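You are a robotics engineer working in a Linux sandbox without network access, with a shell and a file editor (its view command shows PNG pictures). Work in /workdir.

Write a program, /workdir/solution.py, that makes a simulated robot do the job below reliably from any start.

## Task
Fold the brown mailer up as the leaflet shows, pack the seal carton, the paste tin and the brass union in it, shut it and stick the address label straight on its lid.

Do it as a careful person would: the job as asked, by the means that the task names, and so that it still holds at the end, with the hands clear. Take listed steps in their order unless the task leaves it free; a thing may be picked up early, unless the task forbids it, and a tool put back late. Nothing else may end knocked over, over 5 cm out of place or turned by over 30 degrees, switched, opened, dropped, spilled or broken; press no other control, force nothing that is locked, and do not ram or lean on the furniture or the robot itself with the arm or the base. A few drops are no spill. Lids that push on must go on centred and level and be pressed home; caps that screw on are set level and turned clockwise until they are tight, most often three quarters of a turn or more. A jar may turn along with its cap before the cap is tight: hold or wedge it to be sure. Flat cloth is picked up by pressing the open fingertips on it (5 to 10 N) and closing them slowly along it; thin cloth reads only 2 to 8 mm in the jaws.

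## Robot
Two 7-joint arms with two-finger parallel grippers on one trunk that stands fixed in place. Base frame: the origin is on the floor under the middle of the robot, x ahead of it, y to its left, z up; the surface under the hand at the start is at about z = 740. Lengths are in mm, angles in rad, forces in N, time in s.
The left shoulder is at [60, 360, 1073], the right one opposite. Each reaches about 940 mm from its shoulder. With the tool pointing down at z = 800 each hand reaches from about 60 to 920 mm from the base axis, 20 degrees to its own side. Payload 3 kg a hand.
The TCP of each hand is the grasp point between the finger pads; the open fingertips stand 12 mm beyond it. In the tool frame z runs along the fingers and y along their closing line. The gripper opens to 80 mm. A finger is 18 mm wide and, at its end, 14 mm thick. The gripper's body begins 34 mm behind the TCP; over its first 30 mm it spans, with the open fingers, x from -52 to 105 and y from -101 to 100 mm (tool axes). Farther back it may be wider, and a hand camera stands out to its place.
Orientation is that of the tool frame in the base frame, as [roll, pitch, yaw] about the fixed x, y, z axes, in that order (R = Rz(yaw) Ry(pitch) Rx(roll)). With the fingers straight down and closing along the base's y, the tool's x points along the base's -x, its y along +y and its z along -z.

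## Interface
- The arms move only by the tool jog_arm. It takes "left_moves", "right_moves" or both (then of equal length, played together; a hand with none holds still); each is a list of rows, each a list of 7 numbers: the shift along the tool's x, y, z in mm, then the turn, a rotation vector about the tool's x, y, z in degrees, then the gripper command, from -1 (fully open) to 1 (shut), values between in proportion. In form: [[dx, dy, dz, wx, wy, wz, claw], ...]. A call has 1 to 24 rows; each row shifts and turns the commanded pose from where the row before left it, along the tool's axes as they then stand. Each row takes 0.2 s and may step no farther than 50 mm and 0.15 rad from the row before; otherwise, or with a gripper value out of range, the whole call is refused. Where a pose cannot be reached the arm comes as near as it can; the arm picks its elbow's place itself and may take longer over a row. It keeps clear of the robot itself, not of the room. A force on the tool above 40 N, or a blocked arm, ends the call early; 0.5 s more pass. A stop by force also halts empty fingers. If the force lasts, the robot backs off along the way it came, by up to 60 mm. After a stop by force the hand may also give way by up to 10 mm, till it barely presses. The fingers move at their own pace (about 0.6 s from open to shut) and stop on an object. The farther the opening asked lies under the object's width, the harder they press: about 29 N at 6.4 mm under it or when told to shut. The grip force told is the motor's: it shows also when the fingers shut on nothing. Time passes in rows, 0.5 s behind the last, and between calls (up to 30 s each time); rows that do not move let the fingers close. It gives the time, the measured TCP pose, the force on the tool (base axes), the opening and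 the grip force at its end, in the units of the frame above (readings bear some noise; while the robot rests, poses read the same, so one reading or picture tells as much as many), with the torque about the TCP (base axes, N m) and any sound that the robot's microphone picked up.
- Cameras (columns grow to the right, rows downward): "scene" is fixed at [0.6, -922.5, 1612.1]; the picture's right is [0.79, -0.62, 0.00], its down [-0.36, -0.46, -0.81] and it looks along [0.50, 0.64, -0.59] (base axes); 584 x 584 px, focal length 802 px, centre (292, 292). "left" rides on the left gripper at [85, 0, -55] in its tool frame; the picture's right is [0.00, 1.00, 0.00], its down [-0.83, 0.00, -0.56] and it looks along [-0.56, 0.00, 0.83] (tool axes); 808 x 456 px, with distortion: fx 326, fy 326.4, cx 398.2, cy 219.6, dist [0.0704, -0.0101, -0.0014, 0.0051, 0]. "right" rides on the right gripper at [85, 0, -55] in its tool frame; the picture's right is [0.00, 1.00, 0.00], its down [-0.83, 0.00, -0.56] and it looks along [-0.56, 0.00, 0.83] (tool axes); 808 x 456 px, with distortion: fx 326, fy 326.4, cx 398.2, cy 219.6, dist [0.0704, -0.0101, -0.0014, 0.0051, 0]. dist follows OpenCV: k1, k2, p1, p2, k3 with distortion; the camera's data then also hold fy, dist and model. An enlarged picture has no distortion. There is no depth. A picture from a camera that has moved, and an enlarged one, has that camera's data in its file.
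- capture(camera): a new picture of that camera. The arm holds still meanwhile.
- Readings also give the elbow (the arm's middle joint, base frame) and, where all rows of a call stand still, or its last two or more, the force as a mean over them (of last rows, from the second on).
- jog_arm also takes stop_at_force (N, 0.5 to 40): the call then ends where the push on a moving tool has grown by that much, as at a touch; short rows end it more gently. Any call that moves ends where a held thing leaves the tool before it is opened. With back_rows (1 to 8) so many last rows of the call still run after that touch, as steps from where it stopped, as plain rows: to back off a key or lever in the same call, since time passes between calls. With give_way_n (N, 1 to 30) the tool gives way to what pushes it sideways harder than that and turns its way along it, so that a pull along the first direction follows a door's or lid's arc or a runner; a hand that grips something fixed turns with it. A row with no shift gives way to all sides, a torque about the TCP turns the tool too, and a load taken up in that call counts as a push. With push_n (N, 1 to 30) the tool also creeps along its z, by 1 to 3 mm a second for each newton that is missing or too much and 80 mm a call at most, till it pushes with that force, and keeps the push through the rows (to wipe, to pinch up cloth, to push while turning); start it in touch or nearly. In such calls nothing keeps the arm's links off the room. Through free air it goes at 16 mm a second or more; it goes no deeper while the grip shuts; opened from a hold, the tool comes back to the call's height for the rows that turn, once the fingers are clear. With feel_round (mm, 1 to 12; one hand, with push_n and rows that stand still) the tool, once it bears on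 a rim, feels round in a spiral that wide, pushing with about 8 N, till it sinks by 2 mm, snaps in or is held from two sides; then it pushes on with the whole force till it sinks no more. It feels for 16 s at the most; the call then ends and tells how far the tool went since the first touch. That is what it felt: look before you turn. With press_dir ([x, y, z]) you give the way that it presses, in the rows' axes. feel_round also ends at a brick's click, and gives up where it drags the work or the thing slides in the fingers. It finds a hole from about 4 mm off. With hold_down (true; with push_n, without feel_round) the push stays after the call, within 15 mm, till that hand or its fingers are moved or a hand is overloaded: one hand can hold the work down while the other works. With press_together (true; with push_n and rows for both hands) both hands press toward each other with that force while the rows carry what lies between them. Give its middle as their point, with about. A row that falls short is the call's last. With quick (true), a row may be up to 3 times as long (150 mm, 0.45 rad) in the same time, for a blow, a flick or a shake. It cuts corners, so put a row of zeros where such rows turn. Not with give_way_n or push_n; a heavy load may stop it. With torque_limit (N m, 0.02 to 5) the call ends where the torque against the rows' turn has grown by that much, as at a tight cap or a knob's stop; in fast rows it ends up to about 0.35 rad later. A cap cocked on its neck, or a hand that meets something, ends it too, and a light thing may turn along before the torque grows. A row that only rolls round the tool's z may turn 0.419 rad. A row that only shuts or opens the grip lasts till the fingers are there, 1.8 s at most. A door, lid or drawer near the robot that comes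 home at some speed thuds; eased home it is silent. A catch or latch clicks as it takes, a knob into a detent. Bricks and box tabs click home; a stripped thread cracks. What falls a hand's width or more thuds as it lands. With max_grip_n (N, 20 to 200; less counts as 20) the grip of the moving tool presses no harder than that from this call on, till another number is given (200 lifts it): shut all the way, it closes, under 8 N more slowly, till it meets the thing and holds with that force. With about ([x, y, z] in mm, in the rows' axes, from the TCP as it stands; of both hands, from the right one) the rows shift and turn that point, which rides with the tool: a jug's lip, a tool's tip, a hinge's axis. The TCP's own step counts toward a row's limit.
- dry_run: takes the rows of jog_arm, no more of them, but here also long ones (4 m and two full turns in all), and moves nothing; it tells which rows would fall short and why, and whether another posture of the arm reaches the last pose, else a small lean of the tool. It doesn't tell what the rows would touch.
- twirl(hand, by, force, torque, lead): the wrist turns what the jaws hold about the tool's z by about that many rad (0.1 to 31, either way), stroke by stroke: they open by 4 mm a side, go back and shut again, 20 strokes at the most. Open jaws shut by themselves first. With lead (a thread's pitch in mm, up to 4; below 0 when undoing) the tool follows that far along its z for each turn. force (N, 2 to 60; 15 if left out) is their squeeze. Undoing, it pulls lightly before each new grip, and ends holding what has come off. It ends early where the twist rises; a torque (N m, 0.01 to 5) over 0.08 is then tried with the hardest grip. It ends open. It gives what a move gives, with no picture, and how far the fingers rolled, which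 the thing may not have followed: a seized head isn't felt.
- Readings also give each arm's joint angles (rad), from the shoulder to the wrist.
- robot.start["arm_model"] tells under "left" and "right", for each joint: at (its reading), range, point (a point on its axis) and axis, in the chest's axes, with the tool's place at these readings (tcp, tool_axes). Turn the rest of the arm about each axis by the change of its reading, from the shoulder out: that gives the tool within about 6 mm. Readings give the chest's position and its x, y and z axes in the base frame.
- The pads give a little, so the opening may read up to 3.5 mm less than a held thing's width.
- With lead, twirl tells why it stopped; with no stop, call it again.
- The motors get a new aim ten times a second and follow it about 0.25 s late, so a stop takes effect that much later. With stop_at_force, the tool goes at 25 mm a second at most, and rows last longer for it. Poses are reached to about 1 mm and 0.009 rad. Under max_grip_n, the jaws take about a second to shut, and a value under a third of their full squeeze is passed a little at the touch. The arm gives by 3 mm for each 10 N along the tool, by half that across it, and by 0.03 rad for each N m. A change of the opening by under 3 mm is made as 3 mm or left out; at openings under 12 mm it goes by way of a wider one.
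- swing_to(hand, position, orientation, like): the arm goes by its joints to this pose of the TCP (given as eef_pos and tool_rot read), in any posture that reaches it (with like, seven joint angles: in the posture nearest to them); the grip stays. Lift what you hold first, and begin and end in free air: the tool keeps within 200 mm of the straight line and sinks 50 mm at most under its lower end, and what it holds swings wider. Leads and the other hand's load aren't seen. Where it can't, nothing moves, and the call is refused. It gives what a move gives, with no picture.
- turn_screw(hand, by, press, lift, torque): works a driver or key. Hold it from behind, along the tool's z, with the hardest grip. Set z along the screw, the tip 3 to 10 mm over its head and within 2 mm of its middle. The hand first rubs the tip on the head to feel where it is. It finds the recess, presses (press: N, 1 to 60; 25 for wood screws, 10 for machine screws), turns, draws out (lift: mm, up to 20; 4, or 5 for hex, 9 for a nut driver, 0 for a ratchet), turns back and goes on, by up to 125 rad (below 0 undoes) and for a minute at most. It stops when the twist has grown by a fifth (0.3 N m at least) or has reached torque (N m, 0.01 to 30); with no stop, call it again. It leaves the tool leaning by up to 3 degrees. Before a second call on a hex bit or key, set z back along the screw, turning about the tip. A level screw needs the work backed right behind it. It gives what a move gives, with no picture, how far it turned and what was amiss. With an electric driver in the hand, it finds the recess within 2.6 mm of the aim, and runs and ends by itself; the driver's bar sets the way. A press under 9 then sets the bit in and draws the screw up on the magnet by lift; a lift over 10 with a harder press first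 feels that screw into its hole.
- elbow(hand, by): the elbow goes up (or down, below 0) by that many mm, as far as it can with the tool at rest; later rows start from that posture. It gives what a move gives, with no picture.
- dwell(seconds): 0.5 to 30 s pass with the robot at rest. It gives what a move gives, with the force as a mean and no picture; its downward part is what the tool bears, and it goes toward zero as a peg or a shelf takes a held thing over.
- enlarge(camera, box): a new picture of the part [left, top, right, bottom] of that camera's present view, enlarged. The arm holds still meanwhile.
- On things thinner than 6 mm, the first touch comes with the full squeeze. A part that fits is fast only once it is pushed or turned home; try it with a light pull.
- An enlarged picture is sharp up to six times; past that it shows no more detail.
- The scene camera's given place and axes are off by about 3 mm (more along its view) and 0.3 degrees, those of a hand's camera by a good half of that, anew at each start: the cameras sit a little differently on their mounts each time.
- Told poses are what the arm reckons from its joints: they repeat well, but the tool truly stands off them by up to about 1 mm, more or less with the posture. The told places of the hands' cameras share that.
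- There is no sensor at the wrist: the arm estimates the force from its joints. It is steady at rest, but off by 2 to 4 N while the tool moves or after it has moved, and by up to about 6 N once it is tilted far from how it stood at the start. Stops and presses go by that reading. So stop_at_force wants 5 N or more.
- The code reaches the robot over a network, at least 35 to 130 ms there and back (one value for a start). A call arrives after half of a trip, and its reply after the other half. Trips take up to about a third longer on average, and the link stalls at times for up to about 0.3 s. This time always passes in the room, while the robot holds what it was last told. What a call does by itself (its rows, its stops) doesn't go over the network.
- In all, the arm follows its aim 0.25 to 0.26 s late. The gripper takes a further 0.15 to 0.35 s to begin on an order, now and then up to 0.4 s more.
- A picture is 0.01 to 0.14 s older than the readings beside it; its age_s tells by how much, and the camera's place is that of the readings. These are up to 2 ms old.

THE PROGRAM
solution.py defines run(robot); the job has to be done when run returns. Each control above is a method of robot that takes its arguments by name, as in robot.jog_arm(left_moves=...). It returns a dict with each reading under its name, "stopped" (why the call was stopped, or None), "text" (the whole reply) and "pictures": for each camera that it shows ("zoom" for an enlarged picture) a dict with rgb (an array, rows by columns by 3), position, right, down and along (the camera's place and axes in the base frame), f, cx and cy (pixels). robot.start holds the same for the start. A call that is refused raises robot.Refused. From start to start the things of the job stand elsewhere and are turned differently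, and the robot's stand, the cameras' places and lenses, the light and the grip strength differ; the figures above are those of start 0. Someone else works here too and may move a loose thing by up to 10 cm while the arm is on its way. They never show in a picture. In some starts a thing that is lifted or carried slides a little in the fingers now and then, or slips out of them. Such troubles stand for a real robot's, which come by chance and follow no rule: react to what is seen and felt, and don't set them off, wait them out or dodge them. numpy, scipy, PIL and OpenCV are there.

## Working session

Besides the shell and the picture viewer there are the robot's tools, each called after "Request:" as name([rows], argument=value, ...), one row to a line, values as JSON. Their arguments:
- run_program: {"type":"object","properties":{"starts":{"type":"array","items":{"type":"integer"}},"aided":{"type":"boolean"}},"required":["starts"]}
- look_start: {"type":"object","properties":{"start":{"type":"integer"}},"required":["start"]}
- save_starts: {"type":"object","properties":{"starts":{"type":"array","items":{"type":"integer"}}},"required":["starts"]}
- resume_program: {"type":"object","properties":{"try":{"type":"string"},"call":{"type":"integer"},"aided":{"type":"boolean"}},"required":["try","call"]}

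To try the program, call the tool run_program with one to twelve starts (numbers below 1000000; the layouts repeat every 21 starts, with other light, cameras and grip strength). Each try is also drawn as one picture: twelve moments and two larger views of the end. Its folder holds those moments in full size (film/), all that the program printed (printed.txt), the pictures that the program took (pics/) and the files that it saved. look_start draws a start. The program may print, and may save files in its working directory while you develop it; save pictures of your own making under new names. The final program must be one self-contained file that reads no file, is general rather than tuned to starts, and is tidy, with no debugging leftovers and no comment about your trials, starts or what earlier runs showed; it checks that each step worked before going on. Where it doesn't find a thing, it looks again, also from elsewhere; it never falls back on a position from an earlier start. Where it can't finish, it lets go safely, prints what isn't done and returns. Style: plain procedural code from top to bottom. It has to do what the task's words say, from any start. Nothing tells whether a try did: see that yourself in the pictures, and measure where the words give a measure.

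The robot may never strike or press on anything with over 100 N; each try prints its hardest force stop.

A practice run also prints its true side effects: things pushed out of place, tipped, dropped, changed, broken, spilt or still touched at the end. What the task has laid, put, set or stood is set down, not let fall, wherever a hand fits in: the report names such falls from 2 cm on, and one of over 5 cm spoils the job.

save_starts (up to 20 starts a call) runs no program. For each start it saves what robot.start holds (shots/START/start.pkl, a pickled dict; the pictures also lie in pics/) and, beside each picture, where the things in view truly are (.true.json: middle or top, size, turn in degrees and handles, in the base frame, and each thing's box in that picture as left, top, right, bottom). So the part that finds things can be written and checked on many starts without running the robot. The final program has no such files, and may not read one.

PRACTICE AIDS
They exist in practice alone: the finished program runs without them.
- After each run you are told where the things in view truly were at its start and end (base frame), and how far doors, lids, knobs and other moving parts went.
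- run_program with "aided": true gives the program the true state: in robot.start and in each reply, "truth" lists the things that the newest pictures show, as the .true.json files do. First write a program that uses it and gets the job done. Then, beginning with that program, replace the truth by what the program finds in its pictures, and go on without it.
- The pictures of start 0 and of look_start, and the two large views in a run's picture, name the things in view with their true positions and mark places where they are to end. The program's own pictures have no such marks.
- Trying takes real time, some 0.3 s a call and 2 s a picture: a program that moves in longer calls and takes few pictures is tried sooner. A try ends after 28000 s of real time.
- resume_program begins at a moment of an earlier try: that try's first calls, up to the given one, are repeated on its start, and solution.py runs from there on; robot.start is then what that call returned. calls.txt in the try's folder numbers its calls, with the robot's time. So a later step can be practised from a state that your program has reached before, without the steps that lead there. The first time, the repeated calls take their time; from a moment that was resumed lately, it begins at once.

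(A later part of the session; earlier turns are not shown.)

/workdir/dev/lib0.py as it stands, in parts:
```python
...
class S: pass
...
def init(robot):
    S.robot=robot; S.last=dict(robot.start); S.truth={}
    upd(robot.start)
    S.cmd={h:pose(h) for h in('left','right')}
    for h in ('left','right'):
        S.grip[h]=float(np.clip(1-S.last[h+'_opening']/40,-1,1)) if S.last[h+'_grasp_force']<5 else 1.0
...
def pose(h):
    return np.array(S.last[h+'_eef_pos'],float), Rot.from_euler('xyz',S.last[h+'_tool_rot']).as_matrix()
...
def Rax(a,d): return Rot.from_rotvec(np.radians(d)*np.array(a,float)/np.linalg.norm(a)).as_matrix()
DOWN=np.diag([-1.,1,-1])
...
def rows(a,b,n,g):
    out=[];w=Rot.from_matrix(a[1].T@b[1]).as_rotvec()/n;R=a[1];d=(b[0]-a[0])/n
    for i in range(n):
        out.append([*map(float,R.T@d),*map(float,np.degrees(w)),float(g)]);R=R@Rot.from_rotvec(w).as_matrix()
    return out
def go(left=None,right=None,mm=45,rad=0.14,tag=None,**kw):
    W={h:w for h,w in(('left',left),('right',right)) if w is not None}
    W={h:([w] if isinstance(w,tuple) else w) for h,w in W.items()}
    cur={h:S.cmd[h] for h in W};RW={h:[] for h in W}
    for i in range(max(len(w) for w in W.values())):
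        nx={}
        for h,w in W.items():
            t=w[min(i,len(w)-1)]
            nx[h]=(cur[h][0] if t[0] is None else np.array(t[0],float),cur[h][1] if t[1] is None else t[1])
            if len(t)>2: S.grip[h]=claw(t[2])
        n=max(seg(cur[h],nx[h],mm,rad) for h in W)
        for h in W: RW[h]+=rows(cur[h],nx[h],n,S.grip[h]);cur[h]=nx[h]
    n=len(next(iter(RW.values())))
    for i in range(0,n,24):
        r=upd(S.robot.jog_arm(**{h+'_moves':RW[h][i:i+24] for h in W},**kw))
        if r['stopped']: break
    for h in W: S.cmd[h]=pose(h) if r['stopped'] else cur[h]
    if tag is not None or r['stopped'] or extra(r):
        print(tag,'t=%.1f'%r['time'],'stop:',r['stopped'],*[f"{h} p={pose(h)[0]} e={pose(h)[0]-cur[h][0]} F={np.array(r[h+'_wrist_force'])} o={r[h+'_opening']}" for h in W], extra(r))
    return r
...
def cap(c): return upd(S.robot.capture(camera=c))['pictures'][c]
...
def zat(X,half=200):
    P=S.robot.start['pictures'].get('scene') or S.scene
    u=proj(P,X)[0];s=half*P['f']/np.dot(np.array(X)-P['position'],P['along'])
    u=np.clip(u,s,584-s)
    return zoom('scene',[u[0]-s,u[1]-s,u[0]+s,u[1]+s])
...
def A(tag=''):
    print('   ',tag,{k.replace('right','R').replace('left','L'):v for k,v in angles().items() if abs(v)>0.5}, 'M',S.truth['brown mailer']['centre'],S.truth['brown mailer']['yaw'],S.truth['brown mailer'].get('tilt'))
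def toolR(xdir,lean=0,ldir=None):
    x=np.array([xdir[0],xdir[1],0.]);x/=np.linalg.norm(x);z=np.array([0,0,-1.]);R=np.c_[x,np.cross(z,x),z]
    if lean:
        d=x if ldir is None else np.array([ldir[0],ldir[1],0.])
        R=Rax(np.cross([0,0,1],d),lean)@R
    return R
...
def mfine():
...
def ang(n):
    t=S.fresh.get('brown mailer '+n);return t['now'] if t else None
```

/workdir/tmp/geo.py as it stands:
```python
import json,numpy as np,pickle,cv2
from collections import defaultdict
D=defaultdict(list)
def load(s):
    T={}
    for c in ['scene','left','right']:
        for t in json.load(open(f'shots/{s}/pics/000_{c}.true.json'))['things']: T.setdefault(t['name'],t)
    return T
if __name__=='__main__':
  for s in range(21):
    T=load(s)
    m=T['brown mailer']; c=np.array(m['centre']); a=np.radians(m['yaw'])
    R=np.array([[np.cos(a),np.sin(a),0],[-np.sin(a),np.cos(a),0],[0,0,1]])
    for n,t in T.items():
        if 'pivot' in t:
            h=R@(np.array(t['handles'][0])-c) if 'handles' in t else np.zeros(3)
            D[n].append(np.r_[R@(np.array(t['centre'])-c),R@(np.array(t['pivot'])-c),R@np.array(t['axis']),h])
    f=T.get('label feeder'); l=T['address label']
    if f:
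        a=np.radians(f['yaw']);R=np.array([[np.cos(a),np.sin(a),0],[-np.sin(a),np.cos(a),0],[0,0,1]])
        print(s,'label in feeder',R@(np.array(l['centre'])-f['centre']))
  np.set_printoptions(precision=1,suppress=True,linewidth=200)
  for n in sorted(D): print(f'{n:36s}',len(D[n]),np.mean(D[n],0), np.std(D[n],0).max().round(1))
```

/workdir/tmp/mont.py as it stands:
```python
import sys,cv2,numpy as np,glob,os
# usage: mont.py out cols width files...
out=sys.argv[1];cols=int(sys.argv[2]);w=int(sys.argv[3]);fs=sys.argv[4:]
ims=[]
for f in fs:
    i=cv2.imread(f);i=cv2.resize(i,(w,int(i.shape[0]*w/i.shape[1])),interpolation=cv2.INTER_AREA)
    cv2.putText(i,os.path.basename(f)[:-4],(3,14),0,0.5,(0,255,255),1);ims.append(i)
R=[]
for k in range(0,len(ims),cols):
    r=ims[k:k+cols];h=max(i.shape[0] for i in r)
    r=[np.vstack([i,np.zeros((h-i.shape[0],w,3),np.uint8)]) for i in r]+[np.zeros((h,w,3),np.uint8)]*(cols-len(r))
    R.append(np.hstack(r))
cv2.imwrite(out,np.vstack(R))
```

```bash
cd /workdir; ls -l --time-style=full-iso runs/013_start3/solution.py runs/013_start3/film.png solution.py | cut -c30-; cat > dev/e3.py <<'EOF'
import re
def run(robot):
    init(robot)
    L=np.array([560,80,850.])
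    go(right=((560,-260,850),DOWN,0),left=(L+[0,0,0],DOWN,0))
    def probe(R,dx,dz):
        a=S.cmd['right'];b=(L+[dx,-330,dz],R);c=(L+[dx,30,dz],R)
        r=robot.dry_run(right_moves=rows(a,b,1,1)+rows(b,c,20,1))
        m=re.search(r'row (\d+): ([^;]*); short by ([\d.]+)',r['text'])
        if not m: return r['text'][:20]
        return '%4.0f%s'%(330-18*(int(m[1])-1)+float(m[3]),'' if 'other arm' in m[2] else '!'+m[2])
    for ln,RL in (('Lcam_out',toolR([0,1])),('Lcam_out30',toolR([0,1],30)),('Lcam_back',DOWN),('Lcam_back30',toolR([-1,0],30,[0,1]))):
        go(left=(L,RL))
        for rn,RR in (('Rcam_out',toolR([0,-1])),('Rcam_out30',toolR([0,-1],30)),('Rcam_back',DOWN),('Rcam_back30',toolR([-1,0],30,[0,-1]))):
            print(ln,rn,'dz0 dx(-100,-50,0,50,100):',*[probe(RR,dx,0) for dx in(-100,-50,0,50,100)],'| dz(-50,50):',*[probe(RR,0,dz) for dz in(-50,50)])
    a=S.cmd['right'];print(robot.dry_run(right_moves=rows(a,(L,DOWN),10,1))['text'])
EOF
cat dev/lib0.py dev/e3.py > solution.py
```

```text
376 1970-01-01 00:00:00.000000000 +0000 runs/013_start3/film.png
739 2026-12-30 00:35:01.381981762 +0000 runs/013_start3/solution.py
739 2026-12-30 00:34:43.743680116 +0000 solution.py
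```

Request:
run_program(starts=[3], aided=true)

```text
start 3: the program ran to its end; ended at 25 s after 118 calls; force stops 0; side effects: none; picture: runs/014_start3/film.png
truly, at the start (base frame, mm): brown mailer middle [544.0, 76.0, 741.0], turned -105.0 degrees; seal carton middle [654.0, 337.0, 748.0], turned -101.0 degrees; brown mailer inside top [548.0, 75.0, 743.0], turned -105.0 degrees; paste tin middle [854.0, 174.0, 748.0], turned -145.0 degrees; brass union middle [805.0, 246.0, 748.0], turned 155.0 degrees; address label middle [738.0, -307.0, 815.0], turned -84.0 degrees; brown mailer left inner wall middle [593.0, 256.0, 741.0], turned to 0.0 degrees (shut 90.0, open 0.0); brown mailer left wall top middle [585.0, 225.0, 741.0], turned to 0.0 degrees (shut 90.0, open 0.0); brown mailer left front ear middle [496.0, 207.0, 741.0], turned to -0.0 degrees (shut 90.0, open 0.0); brown mailer left outer wall middle [576.0, 194.0, 741.0], turned to -0.0 degrees (shut 90.0, open 0.0); brown mailer right inner wall middle [494.0, -104.0, 741.0], turned to 0.0 degrees (shut 90.0, open 0.0); brown mailer right wall top middle [503.0, -73.0, 741.0], turned to 0.0 degrees (shut 90.0, open 0.0); brown mailer right outer wall middle [511.0, -42.0, 741.0], turned to -0.0 degrees (shut 90.0, open 0.0); brown mailer left back ear middle [652.0, 164.0, 741.0], turned to 0.0 degrees (shut 90.0, open 0.0); brown mailer right back ear middle [592.0, -55.0, 741.0], turned to 0.0 degrees (shut 90.0, open 0.0); brown mailer right front ear middle [435.0, -12.0, 741.0], turned to -0.0 degrees (shut 90.0, open 0.0)
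truly, at the end (base frame, mm): brown mailer middle [544.0, 76.0, 741.0], turned -105.0 degrees; seal carton middle [654.0, 337.0, 748.0], turned -101.0 degrees; brown mailer inside top [548.0, 75.0, 743.0], turned -105.0 degrees; paste tin middle [854.0, 174.0, 748.0], turned -145.0 degrees; brass union middle [805.0, 246.0, 748.0], turned 155.0 degrees; address label middle [738.0, -307.0, 815.0], turned -84.0 degrees; brown mailer back wall middle [624.0, 54.0, 741.0], turned to -0.0 degrees (shut 90.0, open 0.0); brown mailer front wall middle [465.0, 98.0, 741.0], turned to 0.0 degrees (shut 90.0, open 0.0); brown mailer left outer wall middle [576.0, 194.0, 741.0], turned to -0.0 degrees (shut 90.0, open 0.0); brown mailer left back ear middle [652.0, 164.0, 741.0], turned to 0.0 degrees (shut 90.0, open 0.0); brown mailer right outer wall middle [511.0, -42.0, 741.0], turned to -0.0 degrees (shut 90.0, open 0.0); brown mailer right back ear middle [592.0, -55.0, 741.0], turned to 0.0 degrees (shut 90.0, open 0.0); brown mailer left front ear middle [496.0, 207.0, 741.0], turned to -0.0 degrees (shut 90.0, open 0.0); brown mailer left wall top middle [585.0, 225.0, 741.0], turned to 0.0 degrees (shut 90.0, open 0.0); brown mailer lid middle [701.0, 33.0, 741.0], turned to -0.0 degrees (shut 90.0, open 0.0); brown mailer right front ear middle [435.0, -12.0, 741.0], turned to -0.0 degrees (shut 90.0, open 0.0)
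truly, parts that move: brown mailer left inner wall turns from 90 (shut) to 0 (open) degrees: 0 at the start, 0 to 0 on the way, 0 at the end; brown mailer left wall top turns from 90 (shut) to 0 (open) degrees: 0 at the start, 0 to 0 on the way, 0 at the end; brown mailer left front ear turns from 90 (shut) to 0 (open) degrees: -0 at the start, -0 to -0 on the way, -0 at the end; brown mailer left outer wall turns from 90 (shut) to 0 (open) degrees: -0 at the start, -0 to -0 on the way, -0 at the end; brown mailer right inner wall turns from 90 (shut) to 0 (open) degrees: 0 at the start, 0 to 0 on the way, 0 at the end; brown mailer right wall top turns from 90 (shut) to 0 (open) degrees: 0 at the start, 0 to 0 on the way, 0 at the end; brown mailer right outer wall turns from 90 (shut) to 0 (open) degrees: -0 at the start, -0 to -0 on the way, -0 at the end; brown mailer left back ear turns from 90 (shut) to 0 (open) degrees: 0 at the start, 0 to 0 on the way, 0 at the end
Lcam_out Rcam_out dz0 dx(-100,-50,0,50,100):   98   86   96   77   60 | dz(-50,50):   93  101
Lcam_out Rcam_out30 dz0 dx(-100,-50,0,50,100):   -3   -6   10   -4 every row is in reac | dz(-50,50):    6   31
Lcam_out Rcam_back dz0 dx(-100,-50,0,50,100):   99   78   96   77   69 | dz(-50,50):   95  152
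Lcam_out Rcam_back30 dz0 dx(-100,-50,0,50,100):   -4   -6   76   -4 every row is in reac | dz(-50,50):    6  106
Lcam_out30 Rcam_out dz0 dx(-100,-50,0,50,100):   50   35   15   -3 every row is in reac | dz(-50,50):   31    6
Lcam_out30 Rcam_out30 dz0 dx(-100,-50,0,50,100): every row is in reac every row is in reac every row is in reac every row is in reac every row is in reac | dz(-50,50): every row is in reac every row is in reac
Lcam_out30 Rcam_back dz0 dx(-100,-50,0,50,100):   50   34   15   -3  -22 | dz(-50,50):   31   67
Lcam_out30 Rcam_back30 dz0 dx(-100,-50,0,50,100):   -4  -22  -13  -22 every row is in reac | dz(-50,50): every row is in reac   20
Lcam_back Rcam_out dz0 dx(-100,-50,0,50,100):  129  114   95   78   60 | dz(-50,50):  152   94
Lcam_back Rcam_out30 dz0 dx(-100,-50,0,50,100):   23   -1    9   -5   -3 | dz(-50,50):   78   32
Lcam_back Rcam_back dz0 dx(-100,-50,0,50,100):  129  105   95   78   69 | dz(-50,50):  151  152
Lcam_back Rcam_back30 dz0 dx(-100,-50,0,50,100):   23    2   58   -5   -3 | dz(-50,50):   68  104
Lcam_back30 Rcam_out dz0 dx(-100,-50,0,50,100):   76   85   69   42   42 | dz(-50,50):  105   75
Lcam_back30 Rcam_out30 dz0 dx(-100,-50,0,50,100): every row is in reac every row is in reac  -14  -22 every row is in reac | dz(-50,50):   20  -26
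Lcam_back30 Rcam_back dz0 dx(-100,-50,0,50,100):   77   84   68   42   42 | dz(-50,50):  105   68
Lcam_back30 Rcam_back30 dz0 dx(-100,-50,0,50,100):  -23  -21  -13  -22 every row is in reac | dz(-50,50):   20   23
right hand would fall short: row 9, 10 (row 9: the arm would meet the other arm; short by 34.0 mm and 0.0 rad; no clear posture reaches the last pose from here; it does with the tool turned by [0.367, 0.367, 0.0] rad about the base axes)
```

```bash
cd /workdir
cat > dev/e2.py <<'EOF'
def run(robot):
    init(robot)
    c,M=mfine()
    W=lambda x,y,z: c+M@[x,y,z]
    RL=toolR(M@[0,1,0],20)
    def tipp(R,y,z,face,op,x=25):
        s=np.sign(R[:,1]@M[:,1])
        if face=='pad': return W(x,y,z)+R[:,1]*s*op/2-R[:,2]*12.3
        return W(x,y,z)-R[:,1]*s*(op/2+14.3)-R[:,2]*12.3
    R0=toolR(M@[1,0,0])
    go(left=(W(20,44,100),RL,70),right=(W(25,-150,80),R0,0))
    go(left=(W(20,44,23),RL));go(left=(W(20,44,10.5),RL),mm=1.5,tag='h')
    cap('scene');cap('left')
    for face,op,lean,sq in (('back',0,0,3),('back',0,-10,3),('back',0,0,5),('pad',80,2.5,3),('pad',80,2.5,5)):
        c,M=mfine()
        R=Rax(M@[1,0,0],lean)@toolR(M@[1,0,0])
        z0=0.6 if face=='pad' else 0
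        def arc(ph,s): a=np.radians(ph);return tipp(R,-53.5-59*np.cos(a)+s,59*np.sin(a)+z0-0.5,face,op)
        go(right=(arc(0,-5)+[0,0,25],R,op));go(right=(arc(0,-5)+[0,0,3],R));go(right=(arc(0,-5),R),mm=1)
        f0=np.array(S.last['right_wrist_force'])
        go(right=(arc(0,sq),R),mm=2);print(face,op,lean,sq,'F0',M.T@f0,'F',M.T@np.array(S.last['right_wrist_force']),end=' | ')
        for p in (4,8,12,17):
            go(right=(arc(p,sq+p/15),R),mm=2);print(p,ang('front wall'),end='; ')
        go(right=(arc(17,-10),R));c2,M2=mfine();print('rest',ang('front wall'),M.T@(c2-c))
EOF
cat dev/lib0.py dev/e2.py > solution.py
```

```text
(no output)
```

Request:
run_program(starts=[4], aided=true)

```text
start 4: the program ran to its end; ended at 60 s after 50 calls; force stops 3, the hardest at 111 N; side effects: none; picture: runs/015_start4/film.png
truly, at the start (base frame, mm): brown mailer middle [558.0, -22.0, 741.0], turned -59.0 degrees; seal carton middle [591.0, 224.0, 748.0], turned -173.0 degrees; brown mailer inside top [562.0, -20.0, 743.0], turned -59.0 degrees; paste tin middle [848.0, 158.0, 748.0], turned 78.0 degrees; brass union middle [697.0, 221.0, 748.0], turned 59.0 degrees; address label middle [741.0, -365.0, 815.0], turned -54.0 degrees; brown mailer left inner wall middle [462.0, 138.0, 741.0], turned to 0.0 degrees (shut 90.0, open 0.0); brown mailer left back ear middle [569.0, 117.0, 741.0], turned to 0.0 degrees (shut 90.0, open 0.0); brown mailer left wall top middle [478.0, 110.0, 741.0], turned to 0.0 degrees (shut 90.0, open 0.0); brown mailer left outer wall middle [495.0, 83.0, 741.0], turned to -0.0 degrees (shut 90.0, open 0.0); brown mailer left lid wing middle [645.0, 151.0, 741.0], turned to 0.0 degrees (shut 90.0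, open 0.0); brown mailer right wall top middle [639.0, -154.0, 741.0], turned to 0.0 degrees (shut 90.0, open 0.0); brown mailer right outer wall middle [622.0, -127.0, 741.0], turned to -0.0 degrees (shut 90.0, open 0.0); brown mailer right front ear middle [548.0, -161.0, 741.0], turned to -0.0 degrees (shut 90.0, open 0.0); brown mailer right inner wall middle [655.0, -182.0, 741.0], turned to 0.0 degrees (shut 90.0, open 0.0); brown mailer left front ear middle [430.0, 33.0, 741.0], turned to -0.0 degrees (shut 90.0, open 0.0)
truly, at the end (base frame, mm): brown mailer middle [565.0, -19.0, 742.0], turned -59.0 degrees; brown mailer inside top [568.0, -17.0, 743.0], turned -59.0 degrees; paste tin middle [848.0, 158.0, 748.0], turned 78.0 degrees; address label middle [741.0, -365.0, 815.0], turned -54.0 degrees; brown mailer front wall middle [494.0, -62.0, 742.0], turned to 0.0 degrees (shut 90.0, open 0.0); brown mailer back wall middle [635.0, 24.0, 742.0], turned to -0.0 degrees (shut 90.0, open 0.0); brown mailer right front ear middle [554.0, -158.0, 742.0], turned to 0.0 degrees (shut 90.0, open 0.0); brown mailer right back ear middle [693.0, -74.0, 742.0], turned to 0.0 degrees (shut 90.0, open 0.0); brown mailer right outer wall middle [628.0, -124.0, 742.0], turned to 0.0 degrees (shut 90.0, open 0.0); brown mailer lid middle [704.0, 66.0, 741.0], turned to 0.0 degrees (shut 90.0, open 0.0); brown mailer left back ear middle [575.0, 120.0, 742.0], turned to 0.0 degrees (shut 90.0, open 0.0); brown mailer left front ear middle [436.0, 35.0, 742.0], turned to 0.0 degrees (shut 90.0, open 0.0); brown mailer right wall top middle [645.0, -152.0, 742.0], turned to -0.0 degrees (shut 90.0, open 0.0); brown mailer left outer wall middle [501.0, 85.0, 742.0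], turned to 0.0 degrees (shut 90.0, open 0.0); brown mailer right lid wing middle [758.0, -22.0, 742.0], turned to 0.0 degrees (shut 90.0, open 0.0); brown mailer right inner wall middle [662.0, -179.0, 742.0], turned to -0.0 degrees (shut 90.0, open 0.0)
truly, parts that move: brown mailer left inner wall turns from 90 (shut) to 0 (open) degrees: 0 at the start, 0 to 0 on the way, 0 at the end; brown mailer left back ear turns from 90 (shut) to 0 (open) degrees: 0 at the start, 0 to 0 on the way, 0 at the end; brown mailer left wall top turns from 90 (shut) to 0 (open) degrees: 0 at the start, 0 to 0 on the way, 0 at the end; brown mailer left outer wall turns from 90 (shut) to 0 (open) degrees: -0 at the start, -0 to -0 on the way, 0 at the end; brown mailer left lid wing turns from 90 (shut) to 0 (open) degrees: 0 at the start, 0 to 0 on the way, 0 at the end; brown mailer right wall top turns from 90 (shut) to 0 (open) degrees: 0 at the start, 0 to 0 on the way, -0 at the end; brown mailer right outer wall turns from 90 (shut) to 0 (open) degrees: -0 at the start, -0 to -0 on the way, 0 at the end; brown mailer right front ear turns from 90 (shut) to 0 (open) degrees: -0 at the start, -0 to -0 on the way, 0 at the end
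h t=7.9 stop: None left p=[606.9 -16.2 757. ] e=[0.5 0.  6.5] F=[-3.3  1.3 13.4] o=70.0 []
None t=12.1 stop: stopped in row 2 (right hand): the force on the tool passed its limit at 40 N (the readings are from after the stop); the commanded pose is now the measured one right p=[ 459.3 -111.8  752.2] e=[-6.4 -4.2  0.4] F=[-0.2  0.9  0. ] o=0.0 []
back 0 0 3 F0 [-0.3  0.5  1.6] F [-0.9  0.3  0. ] | 4 -0.0; 8 -0.0; 12 -0.0; 17 -0.0; rest -0.0 [0.1 2.1 0. ]
back 0 -10 3 F0 [-0.1  0.5  1.3] F [-0.2 -1.1  2.3] | 4 0.0; 8 0.0; 12 0.0; 17 0.0; rest 0.0 [0.4 0.7 0. ]
None t=29.8 stop: stopped in row 1 (right hand): the force on the tool passed its limit at 111 N (the readings are from after the stop); the commanded pose is now the measured one right p=[ 457.2 -113.   752.3] e=[-4.4 -2.2 -2.5] F=[ 0.7  0.3 -1. ] o=0.0 []
back 0 0 5 F0 [-0.5 -3.8  3.7] F [ 0.8 -3.7  2.9] | 4 -0.0; 8 -0.0; 12 -0.0; 17 -0.0; rest -0.0 [-0.1  4.5  0. ]
pad 80 2.5 3 F0 [  0.2 -17.   21.2] F [  0.3 -20.6  20.3] | 4 -0.0; 8 -0.0; 12 -0.0; 17 -0.0; rest 0.0 [ 0.4 -0.9  0. ]
None t=50.4 stop: stopped in row 1 (right hand): the force on the tool passed its limit at 82 N (the readings are from after the stop); the commanded pose is now the measured one right p=[500.3 -86.5 754.3] e=[-10.4  -5.3  -2.8] F=[-3.6 -0.9  3.9] o=80.0 []
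pad 80 2.5 5 F0 [ -2.4 -19.7   8.3] F [ -3.4 -26.2  10.2] | 4 0.0; 8 0.0; 12 0.0; 17 0.0; rest 0.0 [-0.   0.1  0. ]
```

```bash
cd /workdir; cat runs/015_start4/calls.txt | tr '\n' ';' | sed 's/ s jog_arm//g'; ls runs/015_start4/film; python3 - <<'EOF'
import cv2,glob,numpy as np
fs=sorted(glob.glob('runs/015_start4/film/*.png'))
ims=[cv2.imread(fs[i]) for i in (3,8,9)];print(ims[0].shape)
cv2.imwrite('tmp/a.png',np.hstack([i[:,i.shape[1]//2-i.shape[0]//2:i.shape[1]//2+i.shape[0]//2] for i in ims]))
EOF
```

```text
1 4.6;2 5.5;3 7.9;4 8.0 s capture;5 8.1 s capture;6 9.2;7 9.9;8 11.1;9 12.1;10 13.8;11 14.9;12 16.1;13 17.3;14 18.1;15 19.0;16 19.8;17 21.0;18 22.4;19 23.5;20 24.7;21 25.9;22 27.1;23 27.8;24 28.8;25 29.8;26 31.4;27 33.0;28 34.1;29 35.3;30 36.5;31 37.6;32 38.4;33 39.9;34 40.7;35 41.8;36 43.2;37 44.4;38 45.6;39 46.7;40 47.9;41 48.7;42 49.5;43 50.4;44 53.4;45 55.0;46 56.1;47 57.3;48 58.5;49 59.6;50 60.4;00_0s.png
01_6s.png
02_8s.png
03_14s.png
04_19s.png
05_25s.png
06_35s.png
07_41s.png
08_47s.png
09_53s.png
10_58s.png
11_60s.png
(400, 640, 3)
```

View /workdir/tmp/a.png

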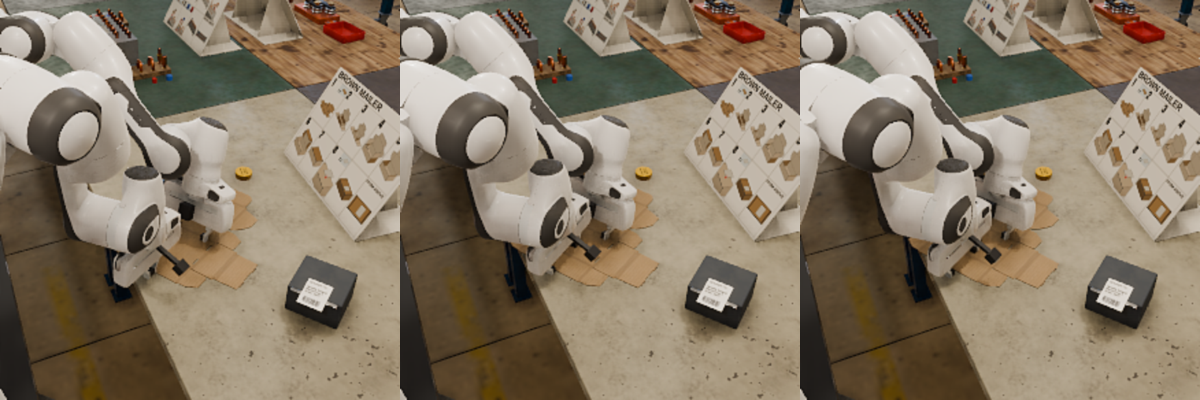

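```bash
cd /workdir; python3 - <<'EOF'
s=open('dev/lib0.py').read()
s=s.replace("for h in W: S.cmd[h]=pose(h) if r['stopped'] else cur[h]","for h in W: S.cmd[h]=cur[h]\n    if r['stopped']: S.cmd={h:pose(h) for h in S.cmd}")
s=s.replace("'stop:',r['stopped'],","'stop:',(r['stopped'] or '')[:85],")
open('dev/lib0.py','w').write(s)
EOF
cat > dev/e2.py <<'EOF'
def run(robot):
    init(robot)
    c,M=mfine()
    W=lambda x,y,z: c+M@[x,y,z]
    RL=toolR(M@[0,1,0],20)
    def tipp(R,y,z,face,op,x=25):
        s=np.sign(R[:,1]@M[:,1])
        if face=='pad': return W(x,y,z)+R[:,1]*s*op/2-R[:,2]*12.3
        return W(x,y,z)-R[:,1]*s*(op/2+14.3)-R[:,2]*12.3
    R0=toolR(M@[1,0,0])
    go(left=(W(20,44,100),RL,70),right=(W(25,-150,80),R0,0))
    # sliding tests on bare table
    for op,lean in ((0,0),(0,-8),(6,0)):
        R=Rax(M@[1,0,0],lean)@R0
        go(right=(tipp(R,-160,10,'back',op,130),R,op))
        for z in (0.5,-0.5,-1.5):
            go(right=(tipp(R,-160,z,'back',op,130),R),mm=1.5)
            go(right=(tipp(R,-150,z,'back',op,130),R),mm=2);print(op,lean,z,'z',(pose('right')[0]-tipp(R,-150,0,'back',op,130))[2].round(1),M.T@S.last['right_wrist_force'])
            go(right=(tipp(R,-160,3,'back',op,130),R))
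    go(right=(W(25,-150,50),R0,0))
    go(left=(W(20,44,25),RL))
    cap('scene');cap('left')
    for face,op,lean,sq in (('back',0,0,4),('back',0,-6,4),('back',0,6,4),('back',0,0,6)):
        c,M=mfine()
        go(left=(W(20,44,10),RL),mm=2)
        R=Rax(M@[1,0,0],lean)@toolR(M@[1,0,0])
        z0=max(0,28.6*np.sin(np.radians(lean)))*(0 if lean<=0 else 1)
        if lean>0: op=60; z0=14*np.sin(np.radians(lean))
        if lean>0: continue
        def arc(ph,s): a=np.radians(ph);return tipp(R,-53.5-59*np.cos(a)+s,59*np.sin(a)+z0,face,op)
        go(right=(arc(0,-5)+[0,0,12],R,op));go(right=(arc(0,-5),R),mm=1.5)
        f0=np.array(S.last['right_wrist_force'])
        go(right=(arc(0,sq),R),mm=2);print(face,op,lean,sq,'F0',M.T@f0,'F',M.T@np.array(S.last['right_wrist_force']),end=' | ')
        for p in (4,8,12,17):
            go(right=(arc(p,sq+p/15),R),mm=2);print(p,ang('front wall'),end='; ')
        go(right=(arc(17,-10),R));c2,M2=mfine();print('rest',ang('front wall'),M.T@(c2-c))
EOF
cat dev/lib0.py dev/e2.py > solution.py
```

```text
(no output)
```

Request:
run_program(starts=[4], aided=true)

```text
start 4: the program ran to its end; ended at 80 s after 63 calls; force stops 3, the hardest at 65 N; side effects: spk mailer is still touched; picture: runs/016_start4/film.png
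truly, at the start (base frame, mm): brown mailer middle [558.0, -22.0, 741.0], turned -59.0 degrees; seal carton middle [591.0, 224.0, 748.0], turned -173.0 degrees; brown mailer inside top [562.0, -20.0, 743.0], turned -59.0 degrees; paste tin middle [848.0, 158.0, 748.0], turned 78.0 degrees; brass union middle [697.0, 221.0, 748.0], turned 59.0 degrees; address label middle [741.0, -365.0, 815.0], turned -54.0 degrees; brown mailer left inner wall middle [462.0, 138.0, 741.0], turned to 0.0 degrees (shut 90.0, open 0.0); brown mailer left back ear middle [569.0, 117.0, 741.0], turned to 0.0 degrees (shut 90.0, open 0.0); brown mailer left wall top middle [478.0, 110.0, 741.0], turned to 0.0 degrees (shut 90.0, open 0.0); brown mailer left outer wall middle [495.0, 83.0, 741.0], turned to -0.0 degrees (shut 90.0, open 0.0); brown mailer left lid wing middle [645.0, 151.0, 741.0], turned to 0.0 degrees (shut 90.0, open 0.0); brown mailer right wall top middle [639.0, -154.0, 741.0], turned to 0.0 degrees (shut 90.0, open 0.0); brown mailer right outer wall middle [622.0, -127.0, 741.0], turned to -0.0 degrees (shut 90.0, open 0.0); brown mailer right front ear middle [548.0, -161.0, 741.0], turned to -0.0 degrees (shut 90.0, open 0.0); brown mailer right inner wall middle [655.0, -182.0, 741.0], turned to 0.0 degrees (shut 90.0, open 0.0); brown mailer left front ear middle [430.0, 33.0, 741.0], turned to -0.0 degrees (shut 90.0, open 0.0)
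truly, at the end (base frame, mm): brown mailer middle [564.0, -21.0, 741.0], turned -59.0 degrees; seal carton middle [591.0, 224.0, 748.0], turned -173.0 degrees; brown mailer inside top [567.0, -19.0, 743.0], turned -59.0 degrees; paste tin middle [848.0, 158.0, 748.0], turned 78.0 degrees; address label middle [741.0, -365.0, 815.0], turned -54.0 degrees; brown mailer back wall middle [634.0, 22.0, 741.0], turned to -0.0 degrees (shut 90.0, open 0.0); brown mailer front wall middle [493.0, -64.0, 742.0], turned to 0.9 degrees (shut 90.0, open 0.0); brown mailer right back ear middle [692.0, -76.0, 742.0], turned to 0.0 degrees (shut 90.0, open 0.0); brown mailer right front ear middle [553.0, -160.0, 742.0], turned to 0.0 degrees (shut 90.0, open 0.0); brown mailer right outer wall middle [627.0, -126.0, 742.0], turned to 0.6 degrees (shut 90.0, open 0.0); brown mailer lid middle [703.0, 64.0, 742.0], turned to 0.3 degrees (shut 90.0, open 0.0); brown mailer left back ear middle [574.0, 118.0, 742.0], turned to 0.0 degrees (shut 90.0, open 0.0); brown mailer right wall top middle [644.0, -153.0, 742.0], turned to -0.0 degrees (shut 90.0, open 0.0); brown mailer right lid wing middle [757.0, -24.0, 742.0], turned to 0.0 degrees (shut 90.0, open 0.0); brown mailer left outer wall middle [500.0, 84.0, 742.0], turned to 0.5 degrees (shut 90.0, open 0.0); brown mailer left front ear middle [436.0, 34.0, 742.0], turned to -0.0 degrees (shut 90.0, open 0.0)
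truly, parts that move: brown mailer left inner wall turns from 90 (shut) to 0 (open) degrees: 0 at the start, 0 to 0 on the way, 0 at the end; brown mailer left back ear turns from 90 (shut) to 0 (open) degrees: 0 at the start, 0 to 0 on the way, 0 at the end; brown mailer left wall top turns from 90 (shut) to 0 (open) degrees: 0 at the start, 0 to 0 on the way, 0 at the end; brown mailer left outer wall turns from 90 (shut) to 0 (open) degrees: -0 at the start, -0 to 0.5 on the way, 0.5 at the end; brown mailer left lid wing turns from 90 (shut) to 0 (open) degrees: 0 at the start, 0 to 0 on the way, 0 at the end; brown mailer right wall top turns from 90 (shut) to 0 (open) degrees: 0 at the start, 0 to 0 on the way, -0 at the end; brown mailer right outer wall turns from 90 (shut) to 0 (open) degrees: -0 at the start, -0 to 0.9 on the way, 0.6 at the end; brown mailer right front ear turns from 90 (shut) to 0 (open) degrees: -0 at the start, -0 to -0 on the way, 0 at the end
None t=10.3 stop: stopped in row 4 (right hand): the force on the tool passed its limit at 44 N (the re right p=[ 480.9 -221.9  752.4] e=[-4.5 -3.5 -0.4] F=[ 1.   0.6 -1.3] o=6.0 []
0 0 0.5 z 0.1 [ 0.   1.2 -1.3]
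None t=14.1 stop: stopped in row 5 (right hand): the force on the tool passed its limit at 40 N (the re right p=[ 485.  -218.9  752.4] e=[-0.4 -0.5  0.6] F=[-0.7  0.2 -0.3] o=0.0 []
0 0 -0.5 z 0.1 [-0.5 -0.5 -0.3]
None t=17.9 stop: stopped in row 5 (right hand): the force on the tool passed its limit at 65 N (the re right p=[ 485.4 -218.8  752.2] e=[ 0.  -0.4  1.4] F=[-0.4  0.3 -0.4] o=0.0 []
0 0 -1.5 z -0.1 [-0.5 -0.2 -0.4]
0 -8 0.5 z 1.4 [ 0.2  0.6 -0.7]
0 -8 -0.5 z 0.1 [-1.  -0.3 -0.7]
0 -8 -1.5 z -0.1 [ 0.4 -4.   4.7]
6 0 0.5 z 0.8 [ 0.3 -0.2 -1.6]
6 0 -0.5 z 0.0 [ 0.5 -1.9  1.9]
6 0 -1.5 z 0.0 [ 1.4 -1.1  2. ]
back 0 0 4 F0 [0.1 0.  0. ] F [ 1.  -3.7  0.5] | 4 1.2; 8 1.7; 12 2.4; 17 3.0; rest 0.9 [0.8 1.1 0. ]
back 0 -6 4 F0 [ 0.8  0.1 -0.3] F [ 0.4 -3.  -0.3] | 4 1.3; 8 1.9; 12 2.7; 17 3.6; rest 0.8 [0.8 1.8 0. ]
back 0 0 6 F0 [ 0.7  0.2 -1.1] F [ 0.8 -6.7  0. ] | 4 1.4; 8 2.2; 12 2.6; 17 3.5; rest 0.9 [0.3 2.1 0. ]
```

```bash
cd /workdir
cat >> dev/lib0.py <<'EOF'
def backface(edge,u,cam,lean=0,op=6):
    "pose with the sharp back edge of one finger at edge, facing -u; lean>0: body leans outward (+u)"
    R=Rax(np.cross([0,0,1],u),lean)@toolR(cam)
    y=R[:,1]*np.sign(R[:,1]@u)
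    return (edge+y*(op/2+14.3)-R[:,2]*12.3,R,op)
EOF
cat > dev/e2.py <<'EOF'
def run(robot):
    init(robot)
    c,M=mfine()
    W=lambda x,y,z: c+M@[x,y,z]
    RL=toolR(M@[-1,0,0],20)
    u=M@[0,-1,0]
    def arc(ph,s=0,dz=0,d=None):
        a=np.radians(ph)
        if d is None: d=np.interp(ph,[55,85],[0,12])
        if ph<=90: r,z=59*np.cos(a)+1.5*np.sin(a),59*np.sin(a)-d
        else: r,z=45.5*np.cos(a)+1.5*np.sin(a),1.5+45.5*np.sin(a)-1.5*np.cos(a)
        return backface(W(-76,-53.5-r+s,z+dz),u,M@[1,0,0],-3)
    go(left=(W(-165,0,100),RL,70),right=arc(0,-5,80))
    go(left=(W(-165,0,27),RL),right=arc(0,-5,12))
    go(left=(W(-165,0,9.5),RL),right=arc(0,-5),mm=1.5,tag='h')
    cap('scene');cap('left');cap('right')
    go(right=arc(0,5),mm=2,tag='c')
    for p in (5,10,20,30,40,50,60,70,80):
        go(right=arc(p,5),mm=3);print(p,ang('front wall'),M.T@S.last['right_wrist_force'],end='; ')
    if ang('front wall')<30: return
    zat(W(0,0,30),200)
    last=80
    for top in (90,105,120,135,150):
        go(right=[arc(p,3) for p in range(last+5,top+1,5)],mm=8);print('\ntop',top,ang('front wall'),M.T@S.last['right_wrist_force'],end=' back: ')
        for p in (top-15,top-30,top-45):
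            go(right=arc(p,0,0,12),mm=10);print(p,ang('front wall'),end='; ')
        last=p
    zat(W(0,0,30),200);A()
EOF
cat dev/lib0.py dev/e2.py > solution.py
```

```text
(no output)
```

Request:
run_program(starts=[19], aided=true)

```text
start 19: the program ran to its end; ended at 21 s after 16 calls; force stops 0; side effects: spk mailer left inner is still touched; picture: runs/017_start19/film.png
truly, at the start (base frame, mm): brown mailer middle [598.0, -63.0, 741.0], turned -81.0 degrees; seal carton middle [650.0, 234.0, 748.0], turned -175.0 degrees; brown mailer inside top [602.0, -62.0, 743.0], turned -81.0 degrees; paste tin middle [785.0, 165.0, 748.0], turned 140.0 degrees; brass union middle [723.0, 255.0, 748.0], turned -55.0 degrees; address label middle [727.0, -305.0, 815.0], turned -92.0 degrees; brown mailer right front ear middle [537.0, -188.0, 741.0], turned to -0.0 degrees (shut 90.0, open 0.0); brown mailer left inner wall middle [568.0, 121.0, 741.0], turned to 0.0 degrees (shut 90.0, open 0.0); brown mailer right inner wall middle [629.0, -247.0, 741.0], turned to 0.0 degrees (shut 90.0, open 0.0); brown mailer right wall top middle [624.0, -216.0, 741.0], turned to 0.0 degrees (shut 90.0, open 0.0); brown mailer right outer wall middle [618.0, -184.0, 741.0], turned to -0.0 degrees (shut 90.0, open 0.0); brown mailer left wall top middle [573.0, 90.0, 741.0], turned to 0.0 degrees (shut 90.0, open 0.0); brown mailer left outer wall middle [579.0, 58.0, 741.0], turned to -0.0 degrees (shut 90.0, open 0.0); brown mailer left front ear middle [500.0, 36.0, 741.0], turned to -0.0 degrees (shut 90.0, open 0.0); brown mailer front wall middle [517.0, -76.0, 741.0], turned to 0.0 degrees (shut 90.0, open 0.0); brown mailer left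 back ear middle [660.0, 62.0, 741.0], turned to 0.0 degrees (shut 90.0, open 0.0)
truly, at the end (base frame, mm): brown mailer middle [623.0, -54.0, 755.0], turned -74.0 degrees; seal carton middle [650.0, 234.0, 748.0], turned -175.0 degrees; brown mailer inside top [627.0, -53.0, 757.0], turned -74.0 degrees; paste tin middle [785.0, 165.0, 748.0], turned 140.0 degrees; brass union middle [723.0, 255.0, 748.0], turned -55.0 degrees; address label middle [727.0, -305.0, 815.0], turned -92.0 degrees; brown mailer left wall top middle [580.0, 94.0, 742.0], turned to 1.9 degrees (shut 90.0, open 0.0); brown mailer left inner wall middle [572.0, 125.0, 741.0], turned to 2.3 degrees (shut 90.0, open 0.0); brown mailer left outer wall middle [589.0, 63.0, 744.0], turned to 1.7 degrees (shut 90.0, open 0.0); brown mailer left front ear middle [514.0, 33.0, 750.0], turned to 0.0 degrees (shut 90.0, open 0.0); brown mailer front wall middle [544.0, -76.0, 761.0], turned to 12.1 degrees (shut 90.0, open 0.0); brown mailer left back ear middle [670.0, 77.0, 744.0], turned to 0.6 degrees (shut 90.0, open 0.0); brown mailer left lid wing middle [752.0, 90.0, 744.0], turned to 0.5 degrees (shut 90.0, open 0.0); brown mailer back wall middle [703.0, -31.0, 755.0], turned to -0.5 degrees (shut 90.0, open 0.0); brown mailer right front ear middle [577.0, -184.0, 772.0], turned to 0.0 degrees (shut 90.0, open 0.0); brown mailer right outer wall middle [657.0, -171.0, 770.0], turned to 4.2 degrees (shut 90.0, open 0.0)
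truly, parts that move: brown mailer right front ear turns from 90 (shut) to 0 (open) degrees: -0 at the start, -0 to -0 on the way, 0 at the end; brown mailer left inner wall turns from 90 (shut) to 0 (open) degrees: 0 at the start, 0 to 10.7 on the way, 2.3 at the end; brown mailer right inner wall turns from 90 (shut) to 0 (open) degrees: 0 at the start, 0 to 0 on the way, 0 at the end; brown mailer right wall top turns from 90 (shut) to 0 (open) degrees: 0 at the start, 0 to 0 on the way, 0 at the end; brown mailer right outer wall turns from 90 (shut) to 0 (open) degrees: -0 at the start, -0 to 4.2 on the way, 4.2 at the end; brown mailer left wall top turns from 90 (shut) to 0 (open) degrees: 0 at the start, -0.2 to 8.7 on the way, 1.9 at the end; brown mailer left outer wall turns from 90 (shut) to 0 (open) degrees: -0 at the start, -8.7 to 1.7 on the way, 1.7 at the end; brown mailer left front ear turns from 90 (shut) to 0 (open) degrees: -0 at the start, -0 to -0 on the way, 0 at the end
h t=7.2 stop:  left p=[572.   99.8 757.2] e=[0.3 0.  7.7] F=[-7.1  2.3 17.5] o=70.1 right p=[454.1  -9.7 753.5] e=[0.3 0.1 0.3] F=[ 0.  -0.2 -0.2] o=5.8 []
c t=9.2 stop:  right p=[462.   -8.5 753.2] e=[-1.7 -0.3  0. ] F=[-4.6 -3.   1.5] o=4.8 []
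5 2.5 [ 1.5 -4.  -2.6]; 10 4.2 [ 4.4 -4.1 -4. ]; 20 8.2 [ 1.8 -4.5 -3.9]; None t=14.1 stop:  right p=[467.7  -7.7 779.9] e=[-3.  -0.7 -2.8] F=[-6.4 -1.4 -4. ] o=4.5 ['the right wrist leant on something, up to 4 N']
30 11.3 [ 0.3 -6.5 -4. ]; 40 13.9 [ 2.2 -8.2 -1.2]; None t=16.9 stop:  right p=[480.1  -5.7 796. ] e=[-3.2 -0.7 -2.4] F=[-8.4 -3.7 -1.6] o=4.2 ['the right wrist leant on something, up to 7 N']
50 18.4 [ 2.3 -8.9 -1.6]; 60 12.1 [ 0.1 -0.6 -0.5]; 70 12.1 [-0.5 -1.3  0.5]; 80 12.1 [-0.8 -3.1  0.4];
```

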